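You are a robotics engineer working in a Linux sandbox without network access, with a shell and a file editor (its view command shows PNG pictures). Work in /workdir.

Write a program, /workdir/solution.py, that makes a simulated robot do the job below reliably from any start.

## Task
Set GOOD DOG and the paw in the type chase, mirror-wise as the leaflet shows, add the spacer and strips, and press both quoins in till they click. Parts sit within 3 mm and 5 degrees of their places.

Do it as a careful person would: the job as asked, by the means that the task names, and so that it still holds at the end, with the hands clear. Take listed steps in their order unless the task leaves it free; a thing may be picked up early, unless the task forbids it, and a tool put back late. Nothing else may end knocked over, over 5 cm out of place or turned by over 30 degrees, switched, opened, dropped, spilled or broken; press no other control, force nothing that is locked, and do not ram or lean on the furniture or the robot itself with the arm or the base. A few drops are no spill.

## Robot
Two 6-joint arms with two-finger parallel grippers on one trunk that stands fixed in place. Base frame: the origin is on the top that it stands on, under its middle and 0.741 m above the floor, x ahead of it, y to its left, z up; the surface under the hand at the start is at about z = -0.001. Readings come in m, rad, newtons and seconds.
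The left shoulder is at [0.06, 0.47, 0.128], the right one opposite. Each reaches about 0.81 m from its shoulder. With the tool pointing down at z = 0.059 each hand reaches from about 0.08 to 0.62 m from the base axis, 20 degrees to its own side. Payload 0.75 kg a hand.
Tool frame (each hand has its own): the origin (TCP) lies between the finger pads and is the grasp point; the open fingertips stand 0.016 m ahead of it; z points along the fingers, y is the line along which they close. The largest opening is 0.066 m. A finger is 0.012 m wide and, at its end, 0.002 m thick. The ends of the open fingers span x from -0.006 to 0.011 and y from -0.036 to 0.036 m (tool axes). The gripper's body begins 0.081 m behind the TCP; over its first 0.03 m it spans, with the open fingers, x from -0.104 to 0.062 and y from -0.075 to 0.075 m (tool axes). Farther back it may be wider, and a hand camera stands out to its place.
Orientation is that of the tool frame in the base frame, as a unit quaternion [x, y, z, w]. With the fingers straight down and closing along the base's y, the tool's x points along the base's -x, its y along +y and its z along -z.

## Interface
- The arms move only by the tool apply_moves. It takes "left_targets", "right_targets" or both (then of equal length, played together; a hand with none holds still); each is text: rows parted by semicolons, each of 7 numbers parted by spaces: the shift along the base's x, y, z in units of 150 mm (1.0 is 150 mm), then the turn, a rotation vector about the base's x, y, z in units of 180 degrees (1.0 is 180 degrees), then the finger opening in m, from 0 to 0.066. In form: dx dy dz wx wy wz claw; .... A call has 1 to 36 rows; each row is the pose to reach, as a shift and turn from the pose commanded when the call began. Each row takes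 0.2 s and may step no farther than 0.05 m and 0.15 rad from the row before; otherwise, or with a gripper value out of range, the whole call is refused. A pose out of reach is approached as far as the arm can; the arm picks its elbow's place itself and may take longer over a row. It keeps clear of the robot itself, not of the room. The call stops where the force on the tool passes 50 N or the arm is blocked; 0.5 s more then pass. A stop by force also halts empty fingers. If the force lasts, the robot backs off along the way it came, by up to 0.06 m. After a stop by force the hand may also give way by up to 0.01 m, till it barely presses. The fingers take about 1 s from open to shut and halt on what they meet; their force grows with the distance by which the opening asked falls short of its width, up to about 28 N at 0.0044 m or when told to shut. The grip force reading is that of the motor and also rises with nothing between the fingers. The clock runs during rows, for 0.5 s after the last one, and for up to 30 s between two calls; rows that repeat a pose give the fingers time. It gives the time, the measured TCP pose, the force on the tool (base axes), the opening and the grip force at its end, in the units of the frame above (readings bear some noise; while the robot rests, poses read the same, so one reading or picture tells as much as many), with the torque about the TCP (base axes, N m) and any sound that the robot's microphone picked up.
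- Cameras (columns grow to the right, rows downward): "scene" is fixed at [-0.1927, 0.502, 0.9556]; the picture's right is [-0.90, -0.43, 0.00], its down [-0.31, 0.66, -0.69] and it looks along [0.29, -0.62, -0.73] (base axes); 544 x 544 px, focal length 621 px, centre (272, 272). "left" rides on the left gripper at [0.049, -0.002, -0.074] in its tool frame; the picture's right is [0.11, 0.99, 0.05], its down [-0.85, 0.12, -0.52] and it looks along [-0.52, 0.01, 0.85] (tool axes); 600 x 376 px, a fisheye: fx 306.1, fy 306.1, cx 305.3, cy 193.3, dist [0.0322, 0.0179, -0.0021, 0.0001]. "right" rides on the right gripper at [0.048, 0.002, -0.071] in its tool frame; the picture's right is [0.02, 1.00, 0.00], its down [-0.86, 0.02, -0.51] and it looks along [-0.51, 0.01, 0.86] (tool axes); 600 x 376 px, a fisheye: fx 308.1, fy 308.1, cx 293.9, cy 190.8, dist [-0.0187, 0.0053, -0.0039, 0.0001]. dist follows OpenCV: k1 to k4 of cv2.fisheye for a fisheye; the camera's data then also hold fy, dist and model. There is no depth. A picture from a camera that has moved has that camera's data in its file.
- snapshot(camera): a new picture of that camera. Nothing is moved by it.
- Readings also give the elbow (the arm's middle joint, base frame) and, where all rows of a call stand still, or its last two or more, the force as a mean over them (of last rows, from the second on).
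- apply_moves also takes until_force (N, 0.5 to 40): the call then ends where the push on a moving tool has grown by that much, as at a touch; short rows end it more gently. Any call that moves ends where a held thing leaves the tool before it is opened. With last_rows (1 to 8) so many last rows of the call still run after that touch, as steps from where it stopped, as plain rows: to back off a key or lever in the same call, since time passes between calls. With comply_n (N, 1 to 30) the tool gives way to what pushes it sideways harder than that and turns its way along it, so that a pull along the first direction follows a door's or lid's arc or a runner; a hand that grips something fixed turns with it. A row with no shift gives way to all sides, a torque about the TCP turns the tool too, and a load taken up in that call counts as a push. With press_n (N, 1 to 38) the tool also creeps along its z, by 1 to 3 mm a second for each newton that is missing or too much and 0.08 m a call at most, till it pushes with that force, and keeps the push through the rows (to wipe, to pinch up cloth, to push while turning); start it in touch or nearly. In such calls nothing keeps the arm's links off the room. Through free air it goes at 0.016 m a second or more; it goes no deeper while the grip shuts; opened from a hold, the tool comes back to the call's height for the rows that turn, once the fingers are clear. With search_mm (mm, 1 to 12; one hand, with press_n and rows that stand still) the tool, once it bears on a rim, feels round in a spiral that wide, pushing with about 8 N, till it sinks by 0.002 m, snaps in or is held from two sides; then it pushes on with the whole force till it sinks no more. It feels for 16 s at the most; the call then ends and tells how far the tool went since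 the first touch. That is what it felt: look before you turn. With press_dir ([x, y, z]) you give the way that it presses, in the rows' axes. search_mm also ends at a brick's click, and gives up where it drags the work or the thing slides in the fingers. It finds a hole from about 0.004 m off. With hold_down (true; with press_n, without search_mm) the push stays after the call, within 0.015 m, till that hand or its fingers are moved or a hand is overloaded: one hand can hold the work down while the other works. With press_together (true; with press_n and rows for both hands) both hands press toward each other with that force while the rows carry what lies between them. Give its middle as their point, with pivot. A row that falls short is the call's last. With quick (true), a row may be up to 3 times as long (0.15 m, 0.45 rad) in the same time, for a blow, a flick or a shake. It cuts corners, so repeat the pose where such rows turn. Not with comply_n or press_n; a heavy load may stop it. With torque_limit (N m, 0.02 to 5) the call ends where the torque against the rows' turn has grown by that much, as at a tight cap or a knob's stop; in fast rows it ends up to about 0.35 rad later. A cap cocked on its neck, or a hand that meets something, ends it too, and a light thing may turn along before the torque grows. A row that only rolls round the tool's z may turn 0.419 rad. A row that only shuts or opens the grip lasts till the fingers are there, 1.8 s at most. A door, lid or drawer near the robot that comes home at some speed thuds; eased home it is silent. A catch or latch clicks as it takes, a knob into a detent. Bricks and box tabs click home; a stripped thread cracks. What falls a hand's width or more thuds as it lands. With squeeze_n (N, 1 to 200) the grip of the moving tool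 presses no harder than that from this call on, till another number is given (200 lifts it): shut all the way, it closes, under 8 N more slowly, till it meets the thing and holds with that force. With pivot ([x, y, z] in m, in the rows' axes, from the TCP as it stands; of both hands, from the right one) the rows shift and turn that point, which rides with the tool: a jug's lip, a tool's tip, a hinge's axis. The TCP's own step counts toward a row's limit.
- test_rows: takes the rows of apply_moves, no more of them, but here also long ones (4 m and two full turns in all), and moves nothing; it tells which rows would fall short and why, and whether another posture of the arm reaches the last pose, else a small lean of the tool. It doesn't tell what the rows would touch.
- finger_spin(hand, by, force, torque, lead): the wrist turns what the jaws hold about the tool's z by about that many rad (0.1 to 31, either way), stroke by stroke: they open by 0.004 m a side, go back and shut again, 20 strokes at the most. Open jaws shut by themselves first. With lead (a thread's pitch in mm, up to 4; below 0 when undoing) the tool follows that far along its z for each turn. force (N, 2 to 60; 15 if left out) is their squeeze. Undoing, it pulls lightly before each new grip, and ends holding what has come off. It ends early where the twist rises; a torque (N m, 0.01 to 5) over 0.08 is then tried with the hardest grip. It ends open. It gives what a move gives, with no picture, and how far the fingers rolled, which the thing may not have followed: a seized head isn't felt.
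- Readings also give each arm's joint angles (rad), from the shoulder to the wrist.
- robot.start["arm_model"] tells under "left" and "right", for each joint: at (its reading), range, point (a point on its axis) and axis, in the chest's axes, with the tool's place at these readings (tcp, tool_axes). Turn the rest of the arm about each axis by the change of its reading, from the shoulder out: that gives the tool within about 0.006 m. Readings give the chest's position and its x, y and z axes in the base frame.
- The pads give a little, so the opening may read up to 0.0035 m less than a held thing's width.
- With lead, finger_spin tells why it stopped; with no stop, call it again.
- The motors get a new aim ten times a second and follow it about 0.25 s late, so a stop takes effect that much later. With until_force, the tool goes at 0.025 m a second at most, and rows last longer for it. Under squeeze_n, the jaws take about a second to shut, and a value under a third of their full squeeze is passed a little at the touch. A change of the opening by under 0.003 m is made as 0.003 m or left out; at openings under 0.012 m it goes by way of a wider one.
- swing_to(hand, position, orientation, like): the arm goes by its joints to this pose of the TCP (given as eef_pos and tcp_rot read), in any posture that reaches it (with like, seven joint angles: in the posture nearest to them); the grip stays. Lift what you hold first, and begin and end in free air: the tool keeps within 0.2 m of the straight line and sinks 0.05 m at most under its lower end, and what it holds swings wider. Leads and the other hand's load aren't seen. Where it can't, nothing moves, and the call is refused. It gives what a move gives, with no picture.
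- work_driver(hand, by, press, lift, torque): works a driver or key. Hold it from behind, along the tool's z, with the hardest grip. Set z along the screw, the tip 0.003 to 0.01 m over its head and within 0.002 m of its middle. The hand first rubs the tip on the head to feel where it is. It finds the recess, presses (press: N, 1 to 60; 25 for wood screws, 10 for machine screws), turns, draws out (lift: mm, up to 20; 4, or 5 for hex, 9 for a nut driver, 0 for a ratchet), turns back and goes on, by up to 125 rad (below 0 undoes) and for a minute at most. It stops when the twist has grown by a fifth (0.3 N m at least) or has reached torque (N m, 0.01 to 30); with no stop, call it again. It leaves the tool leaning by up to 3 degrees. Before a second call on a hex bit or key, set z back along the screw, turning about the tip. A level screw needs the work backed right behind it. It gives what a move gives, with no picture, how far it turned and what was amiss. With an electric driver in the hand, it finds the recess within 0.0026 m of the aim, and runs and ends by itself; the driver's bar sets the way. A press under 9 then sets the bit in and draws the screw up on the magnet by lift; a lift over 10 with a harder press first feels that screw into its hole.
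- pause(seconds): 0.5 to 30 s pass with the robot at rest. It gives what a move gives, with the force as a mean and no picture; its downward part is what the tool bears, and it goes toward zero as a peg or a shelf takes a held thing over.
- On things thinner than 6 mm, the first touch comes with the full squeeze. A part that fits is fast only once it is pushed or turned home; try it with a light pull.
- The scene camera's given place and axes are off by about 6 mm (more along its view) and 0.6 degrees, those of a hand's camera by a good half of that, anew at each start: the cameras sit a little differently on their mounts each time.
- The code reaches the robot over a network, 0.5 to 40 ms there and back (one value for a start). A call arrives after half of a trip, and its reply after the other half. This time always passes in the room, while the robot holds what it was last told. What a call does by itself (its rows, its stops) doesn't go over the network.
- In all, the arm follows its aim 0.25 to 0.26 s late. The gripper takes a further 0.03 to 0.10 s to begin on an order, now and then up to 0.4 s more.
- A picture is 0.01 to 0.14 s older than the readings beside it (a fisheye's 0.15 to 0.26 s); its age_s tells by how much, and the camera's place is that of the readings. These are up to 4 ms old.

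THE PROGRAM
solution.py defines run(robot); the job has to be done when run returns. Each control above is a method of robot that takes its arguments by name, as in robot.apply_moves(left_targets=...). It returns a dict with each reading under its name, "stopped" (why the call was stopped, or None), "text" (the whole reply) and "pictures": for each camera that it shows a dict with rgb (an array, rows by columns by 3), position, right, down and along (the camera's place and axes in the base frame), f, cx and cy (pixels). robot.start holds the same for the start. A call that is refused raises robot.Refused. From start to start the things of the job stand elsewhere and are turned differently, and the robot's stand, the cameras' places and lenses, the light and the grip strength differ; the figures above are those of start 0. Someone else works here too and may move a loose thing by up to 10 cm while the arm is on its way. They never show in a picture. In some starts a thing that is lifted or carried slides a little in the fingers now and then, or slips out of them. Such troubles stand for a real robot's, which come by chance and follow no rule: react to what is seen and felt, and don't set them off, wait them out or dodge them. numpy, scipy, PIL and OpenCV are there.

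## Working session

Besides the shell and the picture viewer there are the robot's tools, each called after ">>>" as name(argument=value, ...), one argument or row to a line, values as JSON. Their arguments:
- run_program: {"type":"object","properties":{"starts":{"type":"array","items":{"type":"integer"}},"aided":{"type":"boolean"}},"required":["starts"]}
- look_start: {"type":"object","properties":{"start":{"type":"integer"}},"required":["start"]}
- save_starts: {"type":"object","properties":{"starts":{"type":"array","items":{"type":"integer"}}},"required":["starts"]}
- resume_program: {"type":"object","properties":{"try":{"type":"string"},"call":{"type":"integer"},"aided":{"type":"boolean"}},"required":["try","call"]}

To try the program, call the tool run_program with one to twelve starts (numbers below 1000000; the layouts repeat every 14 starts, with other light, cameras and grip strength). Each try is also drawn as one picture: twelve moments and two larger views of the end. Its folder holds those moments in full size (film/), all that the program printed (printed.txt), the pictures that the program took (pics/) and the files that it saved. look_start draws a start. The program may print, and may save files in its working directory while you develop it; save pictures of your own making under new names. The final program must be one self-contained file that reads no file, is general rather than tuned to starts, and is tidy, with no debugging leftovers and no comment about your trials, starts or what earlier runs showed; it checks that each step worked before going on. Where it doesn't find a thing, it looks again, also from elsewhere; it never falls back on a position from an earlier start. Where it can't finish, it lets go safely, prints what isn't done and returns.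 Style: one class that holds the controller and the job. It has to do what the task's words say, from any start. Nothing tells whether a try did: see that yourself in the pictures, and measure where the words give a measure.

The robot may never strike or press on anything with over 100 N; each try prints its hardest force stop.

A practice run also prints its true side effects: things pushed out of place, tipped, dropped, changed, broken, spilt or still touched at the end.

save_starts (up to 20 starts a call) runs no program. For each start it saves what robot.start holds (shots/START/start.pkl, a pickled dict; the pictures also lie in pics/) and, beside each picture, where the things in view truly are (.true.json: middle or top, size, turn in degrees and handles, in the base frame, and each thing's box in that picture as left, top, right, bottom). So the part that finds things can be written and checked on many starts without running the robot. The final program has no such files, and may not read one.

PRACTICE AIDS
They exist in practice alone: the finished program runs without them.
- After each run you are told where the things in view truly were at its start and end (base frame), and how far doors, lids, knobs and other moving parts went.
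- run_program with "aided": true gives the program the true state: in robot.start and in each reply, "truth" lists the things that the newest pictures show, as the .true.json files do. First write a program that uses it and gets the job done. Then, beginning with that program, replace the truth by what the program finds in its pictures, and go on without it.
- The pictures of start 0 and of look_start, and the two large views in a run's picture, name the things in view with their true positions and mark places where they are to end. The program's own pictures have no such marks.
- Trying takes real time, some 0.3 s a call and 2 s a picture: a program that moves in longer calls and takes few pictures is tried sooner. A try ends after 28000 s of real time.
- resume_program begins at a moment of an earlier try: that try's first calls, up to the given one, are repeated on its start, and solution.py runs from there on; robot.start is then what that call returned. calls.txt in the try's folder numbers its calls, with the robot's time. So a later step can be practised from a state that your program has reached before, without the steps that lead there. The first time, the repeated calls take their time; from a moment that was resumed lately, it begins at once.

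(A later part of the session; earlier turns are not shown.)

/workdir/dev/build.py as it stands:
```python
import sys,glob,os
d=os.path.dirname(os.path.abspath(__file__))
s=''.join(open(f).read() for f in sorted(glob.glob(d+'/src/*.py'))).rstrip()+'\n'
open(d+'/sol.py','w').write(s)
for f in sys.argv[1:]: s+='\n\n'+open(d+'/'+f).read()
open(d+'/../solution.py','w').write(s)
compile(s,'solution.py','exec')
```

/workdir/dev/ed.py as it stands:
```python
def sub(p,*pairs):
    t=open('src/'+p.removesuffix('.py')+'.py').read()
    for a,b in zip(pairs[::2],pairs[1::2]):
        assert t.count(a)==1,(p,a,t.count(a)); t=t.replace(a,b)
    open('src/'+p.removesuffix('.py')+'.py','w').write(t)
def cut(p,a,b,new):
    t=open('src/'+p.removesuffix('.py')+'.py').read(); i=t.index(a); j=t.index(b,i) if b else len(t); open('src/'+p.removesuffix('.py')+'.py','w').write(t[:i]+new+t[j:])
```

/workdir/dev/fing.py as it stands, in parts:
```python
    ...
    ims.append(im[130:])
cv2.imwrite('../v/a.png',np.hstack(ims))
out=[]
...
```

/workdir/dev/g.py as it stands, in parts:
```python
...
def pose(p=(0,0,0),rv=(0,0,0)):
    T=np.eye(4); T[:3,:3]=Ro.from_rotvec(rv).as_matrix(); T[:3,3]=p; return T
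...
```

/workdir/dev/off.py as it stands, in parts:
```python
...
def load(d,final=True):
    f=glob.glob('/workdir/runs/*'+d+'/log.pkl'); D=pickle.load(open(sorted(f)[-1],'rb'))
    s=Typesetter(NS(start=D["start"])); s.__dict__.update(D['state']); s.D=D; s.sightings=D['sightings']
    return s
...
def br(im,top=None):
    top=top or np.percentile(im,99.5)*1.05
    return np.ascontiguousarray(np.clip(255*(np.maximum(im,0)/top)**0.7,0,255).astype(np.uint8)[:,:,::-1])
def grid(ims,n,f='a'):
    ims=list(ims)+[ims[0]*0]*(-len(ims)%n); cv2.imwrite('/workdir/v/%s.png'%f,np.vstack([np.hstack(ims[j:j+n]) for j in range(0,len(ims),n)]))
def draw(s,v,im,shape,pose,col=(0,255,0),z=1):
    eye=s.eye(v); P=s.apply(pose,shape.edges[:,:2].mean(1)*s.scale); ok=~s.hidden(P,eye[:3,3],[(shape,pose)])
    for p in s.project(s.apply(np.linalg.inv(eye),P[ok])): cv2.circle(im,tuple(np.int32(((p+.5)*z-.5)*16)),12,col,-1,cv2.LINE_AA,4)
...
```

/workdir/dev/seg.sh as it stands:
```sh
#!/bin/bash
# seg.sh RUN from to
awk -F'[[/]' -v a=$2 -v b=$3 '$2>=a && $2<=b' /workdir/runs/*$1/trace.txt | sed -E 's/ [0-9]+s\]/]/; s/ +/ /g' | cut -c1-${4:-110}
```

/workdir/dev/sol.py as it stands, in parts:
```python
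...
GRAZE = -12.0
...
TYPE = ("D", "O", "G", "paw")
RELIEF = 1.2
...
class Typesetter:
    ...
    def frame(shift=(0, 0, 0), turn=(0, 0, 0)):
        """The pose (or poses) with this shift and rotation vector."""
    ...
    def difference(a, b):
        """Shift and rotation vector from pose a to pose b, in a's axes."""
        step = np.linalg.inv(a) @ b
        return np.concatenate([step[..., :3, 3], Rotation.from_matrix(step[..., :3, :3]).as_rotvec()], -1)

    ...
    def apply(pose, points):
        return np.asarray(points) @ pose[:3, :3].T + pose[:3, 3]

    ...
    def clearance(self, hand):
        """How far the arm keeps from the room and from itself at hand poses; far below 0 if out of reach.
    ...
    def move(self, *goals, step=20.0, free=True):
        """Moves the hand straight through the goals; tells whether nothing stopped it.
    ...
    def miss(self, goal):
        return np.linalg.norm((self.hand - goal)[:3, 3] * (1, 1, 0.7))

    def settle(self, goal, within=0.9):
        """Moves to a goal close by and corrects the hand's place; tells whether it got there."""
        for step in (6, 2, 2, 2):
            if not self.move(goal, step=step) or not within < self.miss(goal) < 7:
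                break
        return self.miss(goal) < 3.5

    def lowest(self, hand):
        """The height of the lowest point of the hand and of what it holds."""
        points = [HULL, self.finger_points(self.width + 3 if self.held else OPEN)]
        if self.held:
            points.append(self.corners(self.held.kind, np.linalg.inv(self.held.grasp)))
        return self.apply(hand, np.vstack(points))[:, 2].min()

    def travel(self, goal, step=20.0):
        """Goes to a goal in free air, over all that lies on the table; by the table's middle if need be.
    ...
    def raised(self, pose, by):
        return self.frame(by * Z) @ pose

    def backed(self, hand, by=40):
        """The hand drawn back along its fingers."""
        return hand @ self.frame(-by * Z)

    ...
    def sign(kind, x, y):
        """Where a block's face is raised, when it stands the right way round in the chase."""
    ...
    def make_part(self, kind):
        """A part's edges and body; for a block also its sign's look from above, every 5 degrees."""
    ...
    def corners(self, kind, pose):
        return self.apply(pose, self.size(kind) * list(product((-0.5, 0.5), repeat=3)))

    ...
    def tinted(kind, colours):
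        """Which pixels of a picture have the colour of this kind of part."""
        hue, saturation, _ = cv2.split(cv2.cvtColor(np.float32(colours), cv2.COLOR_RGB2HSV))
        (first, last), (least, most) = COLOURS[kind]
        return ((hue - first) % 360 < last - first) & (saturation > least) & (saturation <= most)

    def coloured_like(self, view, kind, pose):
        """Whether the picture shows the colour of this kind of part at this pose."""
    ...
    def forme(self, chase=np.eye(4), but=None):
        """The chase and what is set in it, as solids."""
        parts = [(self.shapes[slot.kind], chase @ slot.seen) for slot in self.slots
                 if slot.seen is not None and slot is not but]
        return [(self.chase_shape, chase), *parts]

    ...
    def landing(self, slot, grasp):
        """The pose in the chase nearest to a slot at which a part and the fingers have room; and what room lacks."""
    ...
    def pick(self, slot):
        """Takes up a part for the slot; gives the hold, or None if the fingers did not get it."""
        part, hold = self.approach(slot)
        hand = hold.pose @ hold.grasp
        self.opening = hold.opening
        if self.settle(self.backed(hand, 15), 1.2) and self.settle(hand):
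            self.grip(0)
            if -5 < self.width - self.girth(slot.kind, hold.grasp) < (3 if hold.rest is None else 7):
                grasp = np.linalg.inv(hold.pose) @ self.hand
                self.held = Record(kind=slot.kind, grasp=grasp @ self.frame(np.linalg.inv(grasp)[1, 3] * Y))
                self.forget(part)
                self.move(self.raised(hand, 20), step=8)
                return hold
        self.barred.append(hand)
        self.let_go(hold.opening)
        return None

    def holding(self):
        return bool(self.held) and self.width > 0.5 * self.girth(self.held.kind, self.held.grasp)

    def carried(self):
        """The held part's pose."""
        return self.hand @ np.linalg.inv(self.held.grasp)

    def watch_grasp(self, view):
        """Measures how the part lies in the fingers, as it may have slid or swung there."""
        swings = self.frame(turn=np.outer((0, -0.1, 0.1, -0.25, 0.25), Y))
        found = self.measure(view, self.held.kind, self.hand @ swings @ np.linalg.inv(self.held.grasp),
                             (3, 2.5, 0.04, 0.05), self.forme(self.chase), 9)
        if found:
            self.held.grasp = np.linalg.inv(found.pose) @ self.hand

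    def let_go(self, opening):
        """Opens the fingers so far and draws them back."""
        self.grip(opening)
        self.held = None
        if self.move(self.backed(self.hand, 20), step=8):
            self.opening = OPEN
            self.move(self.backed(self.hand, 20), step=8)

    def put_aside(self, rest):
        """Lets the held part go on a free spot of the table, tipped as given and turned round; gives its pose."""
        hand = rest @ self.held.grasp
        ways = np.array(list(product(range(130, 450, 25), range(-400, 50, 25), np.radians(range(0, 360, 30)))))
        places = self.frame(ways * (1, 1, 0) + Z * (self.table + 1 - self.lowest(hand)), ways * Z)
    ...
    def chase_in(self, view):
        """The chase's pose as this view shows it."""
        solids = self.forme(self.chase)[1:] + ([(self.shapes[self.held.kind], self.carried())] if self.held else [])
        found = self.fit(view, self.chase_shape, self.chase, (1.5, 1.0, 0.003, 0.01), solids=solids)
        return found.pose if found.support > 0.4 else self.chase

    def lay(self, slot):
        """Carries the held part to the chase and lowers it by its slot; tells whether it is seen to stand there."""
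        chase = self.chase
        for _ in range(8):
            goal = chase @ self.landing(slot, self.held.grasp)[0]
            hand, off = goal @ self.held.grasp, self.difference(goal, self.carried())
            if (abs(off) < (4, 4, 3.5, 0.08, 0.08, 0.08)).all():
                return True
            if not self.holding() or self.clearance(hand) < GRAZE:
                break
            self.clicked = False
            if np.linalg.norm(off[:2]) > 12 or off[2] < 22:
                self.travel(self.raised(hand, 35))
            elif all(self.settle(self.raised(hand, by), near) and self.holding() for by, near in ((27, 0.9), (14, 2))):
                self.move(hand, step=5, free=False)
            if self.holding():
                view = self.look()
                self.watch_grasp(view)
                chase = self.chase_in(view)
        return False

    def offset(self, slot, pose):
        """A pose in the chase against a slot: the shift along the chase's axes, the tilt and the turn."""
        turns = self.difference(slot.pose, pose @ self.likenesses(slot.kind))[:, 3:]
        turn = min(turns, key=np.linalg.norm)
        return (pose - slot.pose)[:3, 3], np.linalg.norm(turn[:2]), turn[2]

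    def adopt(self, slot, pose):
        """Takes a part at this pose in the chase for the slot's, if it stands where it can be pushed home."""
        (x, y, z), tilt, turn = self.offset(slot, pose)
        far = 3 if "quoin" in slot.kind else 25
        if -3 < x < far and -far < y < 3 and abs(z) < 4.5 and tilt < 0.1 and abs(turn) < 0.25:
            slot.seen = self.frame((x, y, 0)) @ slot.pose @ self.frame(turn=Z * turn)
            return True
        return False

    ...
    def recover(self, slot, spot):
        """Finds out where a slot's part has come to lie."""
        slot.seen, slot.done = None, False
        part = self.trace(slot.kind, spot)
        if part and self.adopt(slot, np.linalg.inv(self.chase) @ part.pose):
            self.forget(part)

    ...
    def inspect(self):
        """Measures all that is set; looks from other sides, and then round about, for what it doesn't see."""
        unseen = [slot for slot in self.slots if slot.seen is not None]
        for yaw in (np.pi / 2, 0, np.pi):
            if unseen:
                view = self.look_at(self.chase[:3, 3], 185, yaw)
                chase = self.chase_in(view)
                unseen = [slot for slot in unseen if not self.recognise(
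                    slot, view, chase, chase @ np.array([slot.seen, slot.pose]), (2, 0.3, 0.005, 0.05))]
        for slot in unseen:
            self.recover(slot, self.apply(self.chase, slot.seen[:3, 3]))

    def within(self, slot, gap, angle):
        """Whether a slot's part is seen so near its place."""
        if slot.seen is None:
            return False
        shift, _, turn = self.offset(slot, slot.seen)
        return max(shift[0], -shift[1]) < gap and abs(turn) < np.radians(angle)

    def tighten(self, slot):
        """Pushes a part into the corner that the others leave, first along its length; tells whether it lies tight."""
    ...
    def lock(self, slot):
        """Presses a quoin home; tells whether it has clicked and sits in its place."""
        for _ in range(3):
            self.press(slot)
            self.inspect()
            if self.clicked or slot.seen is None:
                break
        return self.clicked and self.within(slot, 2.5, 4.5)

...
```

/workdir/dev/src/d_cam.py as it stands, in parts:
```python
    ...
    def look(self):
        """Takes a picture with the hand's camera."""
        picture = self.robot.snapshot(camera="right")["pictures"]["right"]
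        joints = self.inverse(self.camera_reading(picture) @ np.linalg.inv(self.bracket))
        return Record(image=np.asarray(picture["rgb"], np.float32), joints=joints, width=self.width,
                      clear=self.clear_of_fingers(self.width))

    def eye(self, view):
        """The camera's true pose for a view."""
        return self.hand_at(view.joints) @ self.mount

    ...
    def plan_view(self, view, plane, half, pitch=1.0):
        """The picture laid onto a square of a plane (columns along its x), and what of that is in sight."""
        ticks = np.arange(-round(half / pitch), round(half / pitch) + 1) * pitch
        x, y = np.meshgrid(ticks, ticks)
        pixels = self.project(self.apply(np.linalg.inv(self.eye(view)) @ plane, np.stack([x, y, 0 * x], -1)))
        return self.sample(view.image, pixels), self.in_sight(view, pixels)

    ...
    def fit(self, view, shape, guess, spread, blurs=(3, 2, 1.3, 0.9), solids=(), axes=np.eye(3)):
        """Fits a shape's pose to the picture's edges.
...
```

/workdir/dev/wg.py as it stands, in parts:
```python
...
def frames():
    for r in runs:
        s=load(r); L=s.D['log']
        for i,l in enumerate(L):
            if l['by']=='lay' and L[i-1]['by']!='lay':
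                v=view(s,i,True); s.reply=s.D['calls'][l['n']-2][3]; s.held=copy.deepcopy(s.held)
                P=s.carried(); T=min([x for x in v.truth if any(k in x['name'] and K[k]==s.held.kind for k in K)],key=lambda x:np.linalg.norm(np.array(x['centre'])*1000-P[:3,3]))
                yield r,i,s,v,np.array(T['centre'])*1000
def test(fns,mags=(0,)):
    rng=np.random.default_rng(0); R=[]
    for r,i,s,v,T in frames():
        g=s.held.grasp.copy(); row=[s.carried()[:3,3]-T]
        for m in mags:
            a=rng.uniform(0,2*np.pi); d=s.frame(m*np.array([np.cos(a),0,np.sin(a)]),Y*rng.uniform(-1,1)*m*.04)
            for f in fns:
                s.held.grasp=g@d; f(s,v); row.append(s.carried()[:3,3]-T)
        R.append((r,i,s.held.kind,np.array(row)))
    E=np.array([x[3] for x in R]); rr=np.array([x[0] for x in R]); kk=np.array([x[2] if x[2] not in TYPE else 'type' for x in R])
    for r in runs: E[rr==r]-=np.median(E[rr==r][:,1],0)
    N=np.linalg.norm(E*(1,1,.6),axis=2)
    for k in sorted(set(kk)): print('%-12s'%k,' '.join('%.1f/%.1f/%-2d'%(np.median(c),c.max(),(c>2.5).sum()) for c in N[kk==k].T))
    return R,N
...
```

View /workdir/v/a.png

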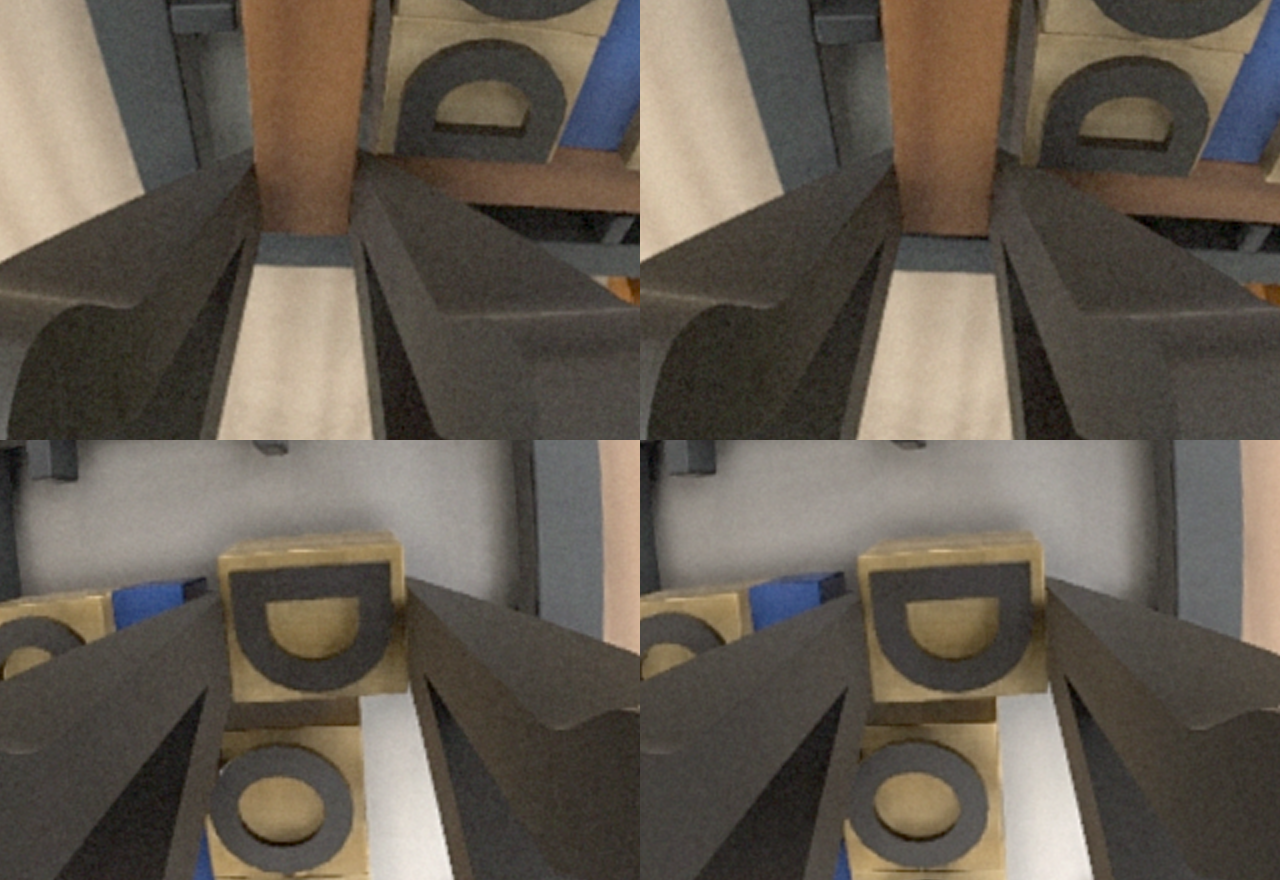

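```bash
cd /workdir/dev; cat > t.py <<'E'
from ed import *
cut('j_job','    def watch_grasp','    def let_go','''    def watch_grasp(self, view):
        """Measures how the part lies in the fingers, as it may have slid or swung between their pads.

        A quoin shows so few edges that those behind it are blurred, lest they be taken for its own.
        """
        kind, hand, solids = self.held.kind, self.hand, self.forme(self.chase)
        if "quoin" in kind:
            own = cv2.GaussianBlur(np.float32(self.tinted(kind, view.image / self.white)), (0, 0), 2.5)[..., None]
            blurred = cv2.GaussianBlur(view.image, (0, 0), 4)
            view = Record(**{**vars(view), "image": blurred + np.minimum(4 * own, 1) * (view.image - blurred)})
        guesses = [hand @ self.frame(4 * slide, swing * Y) @ np.linalg.inv(self.held.grasp)
                   for slide, swing in product((0 * X, X, -X, Z, -Z), (0, -0.17, 0.17))]
        fits = [self.fit(view, self.shapes[kind], guess, (2.5, 0.7, 0.02, 0.08), blurs, solids, hand[:3, [2, 0, 1]])
                for guess, blurs in product(guesses, ((6, 4, 3, 2, 1.3, 0.9), (3, 2, 1.3, 0.9), (1.3, 0.9)))]
        before = self.corners(kind, self.carried())
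        found = max(fits, key=lambda each: each.merit - 0.02 * abs(self.corners(kind, each.pose) - before).mean())
        if found.support > 0.5 and self.coloured_like(view, kind, found.pose):
            self.held.grasp = np.linalg.inv(found.pose) @ hand

''')
cut('j_job','    def lay(self','    def offset','''    def lay(self, slot):
        """Carries the held part to the chase and lowers it by its slot; tells whether its foot is seen to be there."""
        chase = self.chase
        for _ in range(8):
            goal = chase @ self.landing(slot, self.held.grasp)[0]
            hand = goal @ self.held.grasp
            off = (self.corners(slot.kind, self.carried()) - self.corners(slot.kind, goal))[::2]
            if (abs(off) < (5, 5, 7)).all():
                return True
            if not self.holding() or self.clearance(hand) < GRAZE:
                break
            self.clicked = False
            if np.linalg.norm(off[:, :2].mean(0)) > 12 or off[:, 2].mean() < 22:
                self.travel(self.raised(hand, 35))
            elif all(self.settle(self.raised(hand, by), near, far) and self.holding()
                     for by, near, far in ((27, 0.9, 3.5), (14, 2, 2.4))):
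                self.move(hand, step=5, free=False)
            if self.holding():
                view = self.look()
                self.watch_grasp(view)
                chase = self.chase_in(view)
        return False

''')
cut('c_move','    def settle','    def lowest','''    def settle(self, goal, near=0.9, far=3.5):
        """Moves to a goal close by and corrects the hand's place till it is near; tells whether it isn't far off.

        If it is, something may be in the way, so what was learnt about the joints meanwhile doesn't count.
        """
        learnt = self.droop, self.trail
        for step in (6, 2, 2, 2):
            if not self.move(goal, step=step) or not near < self.miss(goal) < 7:
                break
        if self.miss(goal) > far:
            self.droop, self.trail = learnt
        return self.miss(goal) <= far

''')
sub('j_job','self.settle(self.backed(hand, 15), 1.2) and self.settle(hand):','self.settle(self.backed(hand, 15), 1.8) and self.settle(hand, 1.3):',
'abs(z) < 4.5','abs(z) < 7',
'''        """Presses a quoin home; tells whether it has clicked and sits in its place."""
''','''        """Pushes back what has shifted and presses a quoin home; tells whether it has clicked and sits in its place."""
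        self.inspect()
        for other in self.slots:
            if "quoin" not in other.kind and not self.within(other, 1.6, 3):
                self.tighten(other)
        if slot.seen is None or not all(other.done for other in self.slots if "quoin" not in other.kind):
            return False
''')
E
python3 t.py; python3 build.py; python3 - <<'E'
t=open('wg.py').read()
t=t.replace("yield r,i,s,v,np.array(T['centre'])*1000","yield r,i,s,v,np.r_[np.array(T['centre'])*1000,T['tilt']]").replace("s.carried()[:3,3]-T","np.r_[s.carried()[:3,3],np.degrees(np.arccos(min(1,s.carried()[2,2])))]-T")
t=t.replace("    for r in runs: E[","    A=abs(E[...,3]); E=E[...,:3]\n    for r in runs: E[").replace("N[kk==k].T))","N[kk==k].T),'tilt',A[kk==k].max(0).round(),(A[kk==k]>4).sum(0))")
open('wg.py','w').write(t)
E
time python3 wg.py
```

```text
long quoin   0.8/1.9/0  0.9/2.2/0  1.0/2.2/0  0.8/2.2/0  tilt [2. 4. 4. 4.] [0 0 1 0]
long strip   1.3/2.6/1  0.9/3.6/1  0.8/2.9/1  0.8/5.2/2  tilt [ 3.  8.  3. 11.] [0 1 0 2]
short quoin  1.1/2.1/0  0.8/1.7/0  0.8/1.7/0  0.8/1.7/0  tilt [0. 3. 3. 3.] [0 0 0 0]
short strip  0.9/1.7/0  0.9/2.0/0  0.9/1.9/0  1.0/4.2/1  tilt [2. 3. 3. 7.] [0 0 0 2]
spacer       0.8/2.9/1  0.6/0.9/0  0.7/1.2/0  0.9/3.5/2  tilt [1. 1. 1. 2.] [0 0 0 0]
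type         0.8/2.7/1  0.7/2.8/2  0.7/2.6/1  0.6/2.6/1  tilt [ 2.  8.  8. 12.] [0 2 3 3]
real	4m3.006s
user	4m2.689s
sys	0m0.267s
```

```bash
cd /workdir/dev; grep -h "meas inspect" ../runs/032_*/trace.txt | sed -E "s/.*meas inspect ([a-zA-Z ]+) (\('([0-9.]+)\/([0-9.]+)'.*|None)/\1|\3|\4/" | python3 -c "
import sys,collections,numpy as np
D=collections.defaultdict(list)
for l in sys.stdin:
    k,m,sh=l.strip().split('|'); D[k].append(float(m or 0))
for k,v in D.items(): print(k,len(v),np.sort(v)[:6],np.median(v))"
./seg.sh 032_start213 419 426 | grep spacer; cat > t2.py <<'E'
from off import *
ims=[]; s=load('032_start213')
for i,l in enumerate(s.D['log']):
    if l['n'] in (421,423,425):
        v=view(s,i,True); s.reply=s.D['calls'][l['n']-2][3]; c=s.chase_in(v); sl=s.slots[4]
        z=2; im=cv2.resize(br(v.image),None,fx=z,fy=z,interpolation=cv2.INTER_CUBIC)
        for g in (sl.seen,sl.pose):
          for b in ((4,3,2,1.3,.9),(1.3,.9)):
            f=s.fit(v,s.shapes['spacer'],c@g,(2,.3,.005,.05),b,s.forme(c,sl)); print(i,'%.2f %.2f'%(f.support,f.merit),f.count,s.difference(c@sl.pose,f.pose)[:2],s.coloured_like(v,'spacer',f.pose),end=' | ')
        print(); draw(s,v,im,s.shapes['spacer'],f.pose,(0,255,255),z); ims.append(im[0:250*z,190*z:410*z])
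grid(ims,3)
E
python3 t2.py
```

```text
D 223 [0.61 0.62 0.63 0.63 0.64 0.64] 0.75
O 360 [0.68 0.68 0.68 0.68 0.69 0.69] 0.81
G 210 [0.75 0.76 0.77 0.77 0.77 0.77] 0.83
spacer 114 [0.   0.   0.53 0.57 0.6  0.65] 0.89
paw 98 [0.66 0.66 0.66 0.66 0.66 0.67] 0.725
short strip 49 [0.58 0.6  0.66 0.66 0.66 0.67] 0.76
long strip 37 [0.71 0.74 0.74 0.75 0.77 0.77] 0.83
short quoin 24 [0.82 0.85 0.88 0.88 0.89 0.95] 0.97
long quoin 12 [0.79 0.82 0.83 0.86 0.86 0.86] 0.865
[421/77] meas inspect spacer None
[423/78] meas inspect spacer None
[426/79] meas inspect spacer ('0.97/0.26', '-0.6 0.2 -0.0 -0.0 -0.0 0.0')
77 0.00 0.00 0 [0.66 0.3 ] True | 77 0.00 0.00 0 [0.66 0.3 ] True | 77 0.00 0.00 0 [0. 0.] True | 77 0.00 0.00 0 [0. 0.] True | 
78 0.00 0.00 0 [0.66 0.3 ] True | 78 0.00 0.00 0 [0.66 0.3 ] True | 78 0.00 0.00 0 [-0.  0.] True | 78 0.00 0.00 0 [-0.  0.] True | 
```

View /workdir/v/a.png

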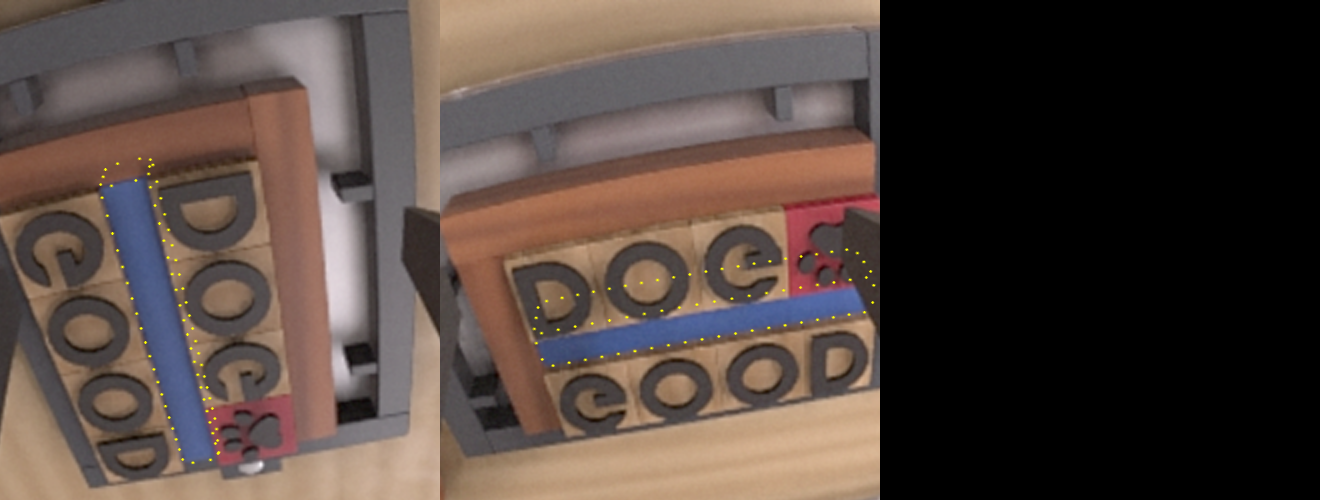

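```bash
cd /workdir/dev; cat > t.py <<'E'
from ed import *
sub('j_job','''        for slot in unseen:
            self.recover(slot, self.apply(self.chase, slot.seen[:3, 3]))
''','''        for slot in unseen:
            if not (slot.done and self.coloured_like(view, slot.kind, chase @ slot.seen)):
                self.recover(slot, self.apply(self.chase, slot.seen[:3, 3]))
''','''        """Measures all that is set; looks from other sides, and then round about, for what it doesn't see."""
''','''        """Measures all that is set; looks from other sides, and then round about, for what it doesn't see.

        Where its neighbours hide the edges of a part that was pushed home, its colour tells that it is still there.
        """
''')
E
python3 t.py; python3 build.py; cat > t2.py <<'E'
from wg import *
acc={k:[] for k in TYPE}; ims=[]
for r,i,s,v,T in frames():
    k=s.held.kind
    if k in TYPE:
        f=s.fit(v,s.shapes[k],s.carried(),(2.5,.7,.02,.01),(4,3,2,1.3,.9),(),s.hand[:3,[2,0,1]])
        im,ok=s.plan_view(v,f.pose@s.frame(Z*(11+RELIEF)*s.scale),16*s.scale,s.scale/10); im=im[...,0]; acc[k].append(im/np.percentile(im[40:-40,60:-60],90))
        if r.endswith('211') and k=='D':
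            z=5; im=cv2.resize(br(v.image),None,fx=z,fy=z,interpolation=cv2.INTER_CUBIC); draw(s,v,im,s.shapes[k],f.pose,(0,255,255),z); ims.append(im[95*z:95*z+600,235*z:235*z+642])
out=[]
for k in TYPE:
    m=np.median(acc[k],0); im=np.uint8(np.clip(m*220,0,255))[...,None].repeat(3,2)
    g=s.sign(k,*np.meshgrid(*[np.arange(-160,161)/10]*2)); cv2.drawContours(im,cv2.findContours(np.uint8(g),cv2.RETR_LIST,cv2.CHAIN_APPROX_NONE)[0],-1,(0,0,255),1); out.append(im[::-1])
cv2.imwrite('../v/a.png',np.vstack([np.hstack(out),np.hstack(ims[:2])]))
E
python3 t2.py
```

```text
(no output)
```

View /workdir/v/a.png

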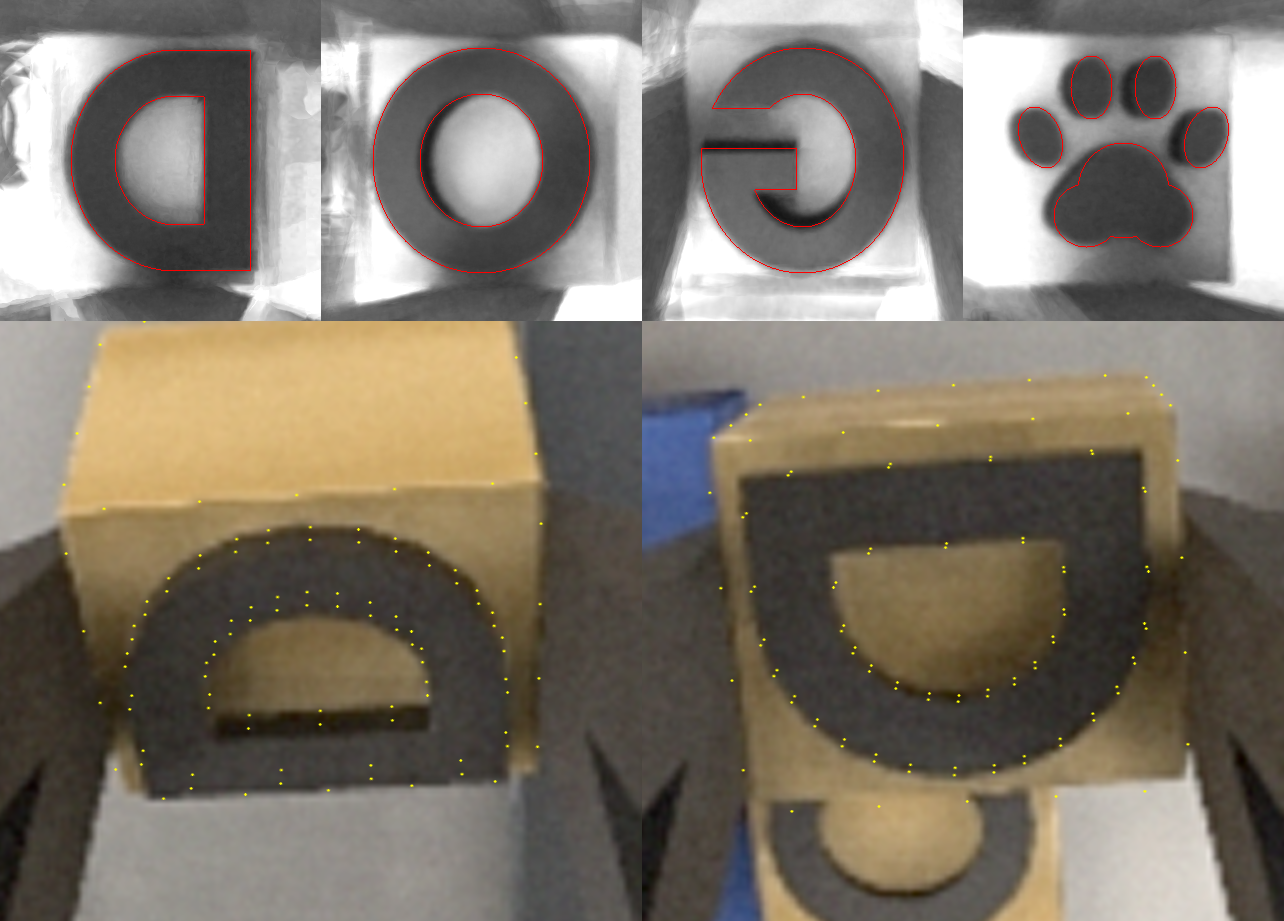

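```bash
cd /workdir/dev; cat > t2.py <<'E'
from wg import *
def oval(u,v,a,b): return (u/a)**2+(v/b)**2<1
def D(p,x,y):
    bow=np.minimum(x-p[0],0); return oval(bow,y,p[1]+p[0],p[2])&(x<p[3])&~(oval(bow,y,p[4]+p[0],p[5])&(x<p[6]))
def O(p,x,y): return oval(x,y,p[0],p[1])&~oval(x,y,p[2],p[3])
def G(p,x,y):
    ring=~oval(x,y,p[0],p[1])&~((x<0)&(y>p[2])&(y<p[3])); return oval(x,y,p[4],p[5])&(ring|(x<p[6])&(y>p[7])&(y<=p[2]))
def paw(p,x,y):
    u,v=abs(x)-p[0],y-p[1]
    toes=oval(abs(x)-p[2],y-p[3],p[4],p[5])|oval(.94*u-.34*v,.34*u+.94*v,p[4],p[5])
    return toes|oval(x,y+p[6],p[7],p[8])|oval(abs(x)-p[9],y+p[10],p[11],p[12])
P0=dict(D=[1.5,9,11.1,9.1,4.5,6.4,4.4],O=[10.9,11.3,6.1,6.6],G=[5.3,6.6,1.2,5.2,10.2,11.3,-.5,-3],paw=[8.3,2.3,3.2,7.3,2.1,3.2,3,4.6,4.8,3.7,5.5,3.3,3.2])
for k in sys.argv[1:]:
    F=[(copy.copy(s),v,s.carried()) for r,i,s,v,T in frames() if s.held.kind==k][:24]
    F=[(s,v,s.fit(v,s.shapes[k],g,(2.5,.7,.02,.01),(6,4,3,2,1.3,.9),(),s.hand[:3,[2,0,1]]).pose) for s,v,g in F]
    def score(p):
        s=F[0][0]; s.sign=lambda kind,x,y:globals()[k](p,x,y); sh=s.make_part(k)
        return np.mean([s.fit(v,sh,g,(2.5,.7,.02,.01),(2,1.3,1.3),(),s.hand[:3,[2,0,1]]).support for s,v,g in F])
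    p=np.array(P0[k],float); b=b0=score(p)
    for st in (.2,.2,.1):
        for d in [p/11,*np.eye(len(p))]:
            for sg in (1,-1):
                q=p+sg*st*d; c=score(q)
                if c>b+.001: p,b=q,c; break
    print(k,'%.3f -> %.3f'%(b0,b),p)
E
OMP_NUM_THREADS=1 python3 t2.py D paw > o2 & OMP_NUM_THREADS=1 python3 t2.py O G > o3; wait; cat o2 o3
```

```text
D 0.825 -> 0.870 [ 1.73  9.36 11.3   9.17  4.38  6.52  4.28]
paw 0.769 -> 0.836 [8.2 2.2 3.2 7.3 2.5 3.2 3.1 4.8 4.8 3.9 5.5 3.5 3.2]
O 0.861 -> 0.891 [11.19 11.4   5.96  6.66]
G 0.848 -> 0.877 [ 5.2   6.52  1.22  5.29 10.39 11.51 -0.31 -3.25]
```

```bash
cd /workdir/dev; ls; wc -l src/*; grep -n "def sign" -A60 src/f_parts.py
```

```text
ba.pkl
ba.py
ba2.pkl
ba2.py
base0.py
build.py
cam.py
det.pkl
ed.py
ends.py
fing.py
g.py
gl.pkl
hook.py
kin.py
leaf.py
lint.py
o2
o3
off.py
res.py
seg.sh
sol.py
solution_031.py
src
src_022
src_030
src_031
st.py
stats.py
t.py
t2.py
t3.py
tr.py
trk.py
truth.pkl
tt.out
tt.py
wg.py
x1.py
x2.py
x3.py
x4.py
   76 src/a_head.py
  166 src/b_geo.py
  147 src/c_move.py
  173 src/d_cam.py
  118 src/e_calib.py
   68 src/f_parts.py
  147 src/g_find.py
  170 src/h_survey.py
  103 src/i_plan.py
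  355 src/j_job.py
 1523 total
5:    def sign(kind, x, y):
6-        """Where a block's face is raised, when it stands the right way round in the chase."""
7-        def oval(u, v, a, b):
8-            return (u / a) ** 2 + (v / b) ** 2 < 1
9-
10-        if kind == "O":
11-            return oval(x, y, 10.9, 11.3) & ~oval(x, y, 6.1, 6.6)
12-        if kind == "G":
13-            ring = ~oval(x, y, 5.3, 6.6) & ~((x < 0) & (y > 1.2) & (y < 5.2))
14-            return oval(x, y, 10.2, 11.3) & (ring | (x < -0.5) & (y > -3) & (y <= 1.2))
15-        if kind == "D":
16-            bow = np.minimum(x - 1.5, 0)
17-            return oval(bow, y, 10.5, 11.1) & (x < 9.1) & ~(oval(bow, y, 6.0, 6.4) & (x < 4.4))
18-        u, v = abs(x) - 8.3, y - 2.3
19-        toes = oval(abs(x) - 3.2, y - 7.3, 2.1, 3.2) | oval(0.94 * u - 0.34 * v, 0.34 * u + 0.94 * v, 2.1, 3.2)
20-        return toes | oval(x, y + 3, 4.6, 4.8) | oval(abs(x) - 3.7, y + 5.5, 3.3, 3.2)
21-
22-    def make_part(self, kind):
23-        """A part's edges and body; for a block also its sign's look from above, every 5 degrees."""
24-        half = np.array(SIZES[kind]) / 2
25-        edges, stamps = [], []
26-        square = np.array([(-1, -1, 1), (1, -1, 1), (1, 1, 1), (-1, 1, 1)])
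27-        levels = [half * (1, 1, -1), half]
28-        if "quoin" in kind:
29-            levels[:1] = levels[0] - TAPER[0] * (X + Y), levels[0] + TAPER[1] * Z
30-        rings = np.array(levels)[:, None] * square
31-        sides = np.cross(np.roll(rings, -1, 1)[:-1] - rings[:-1], rings[1:] - rings[:-1])
32-        faces = np.array([[-Z] * 4, *sides / np.linalg.norm(sides, axis=2, keepdims=True), [Z] * 4])
33-        for level, corner in product(range(len(levels)), range(4)):
34-            edges += self.pieces(rings[level, corner - 1], rings[level, corner], *faces[level:level + 2, corner - 1])
35-            if level:
36-                edges += self.pieces(*rings[level - 1:level + 1, corner], *faces[level, [corner - 1, corner]])
37-        body = Record(edges=np.array(edges), boxes=np.array([[rings[-2, 0], half]]))
38-        if kind in TYPE:
39-            raised = self.sign(kind, *np.meshgrid(*[np.arange(-260, 261) / 20] * 2))
40-            for contour in cv2.findContours(np.uint8(raised), cv2.RETR_LIST, cv2.CHAIN_APPROX_NONE)[0]:
41-                corners = np.insert(cv2.approxPolyDP(contour, 3, True)[:, 0] / 20 - 13, 2, half[2], axis=1)
42-                for a, b in zip(corners, np.roll(corners, -1, 0)):
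43-                    out = np.cross(Z, b - a) / np.linalg.norm(b - a)
44-                    edges += self.pieces(a, b, out, out)
45-                    edges += self.pieces(a + RELIEF * Z, b + RELIEF * Z, 0.2 * Z - out, 0.2 * Z - out)
46-            x, y = np.meshgrid(*[np.arange(-48, 49) / 4] * 2)
47-            for yaw in np.radians(np.arange(0, 360, 5)):
48-                raised = self.sign(kind, x * np.cos(yaw) + y * np.sin(yaw), y * np.cos(yaw) - x * np.sin(yaw))
49-                stamps.append(self.normalised(-cv2.GaussianBlur(np.float32(raised), (0, 0), 3)[::4, ::4]))
50-        return Record(edges=np.array(edges), boxes=body.boxes, body=body, stamps=np.array(stamps))
51-
52-    @staticmethod
53-    def normalised(patches):
54-        """The round middle of 25 x 25 patches, without their brightness and contrast."""
55-        values = patches[..., np.hypot(*np.mgrid[-12:13, -12:13]) < 13.2]
56-        values = values - values.mean(-1, keepdims=True)
57-        return values / (np.linalg.norm(values, axis=-1, keepdims=True) + 1e-6)
58-
59-    def size(self, kind):
60-        return np.array(SIZES[kind]) * self.scale
61-
62-    def corners(self, kind, pose):
63-        return self.apply(pose, self.size(kind) * list(product((-0.5, 0.5), repeat=3)))
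64-
65-    def likenesses(self, kind):
```

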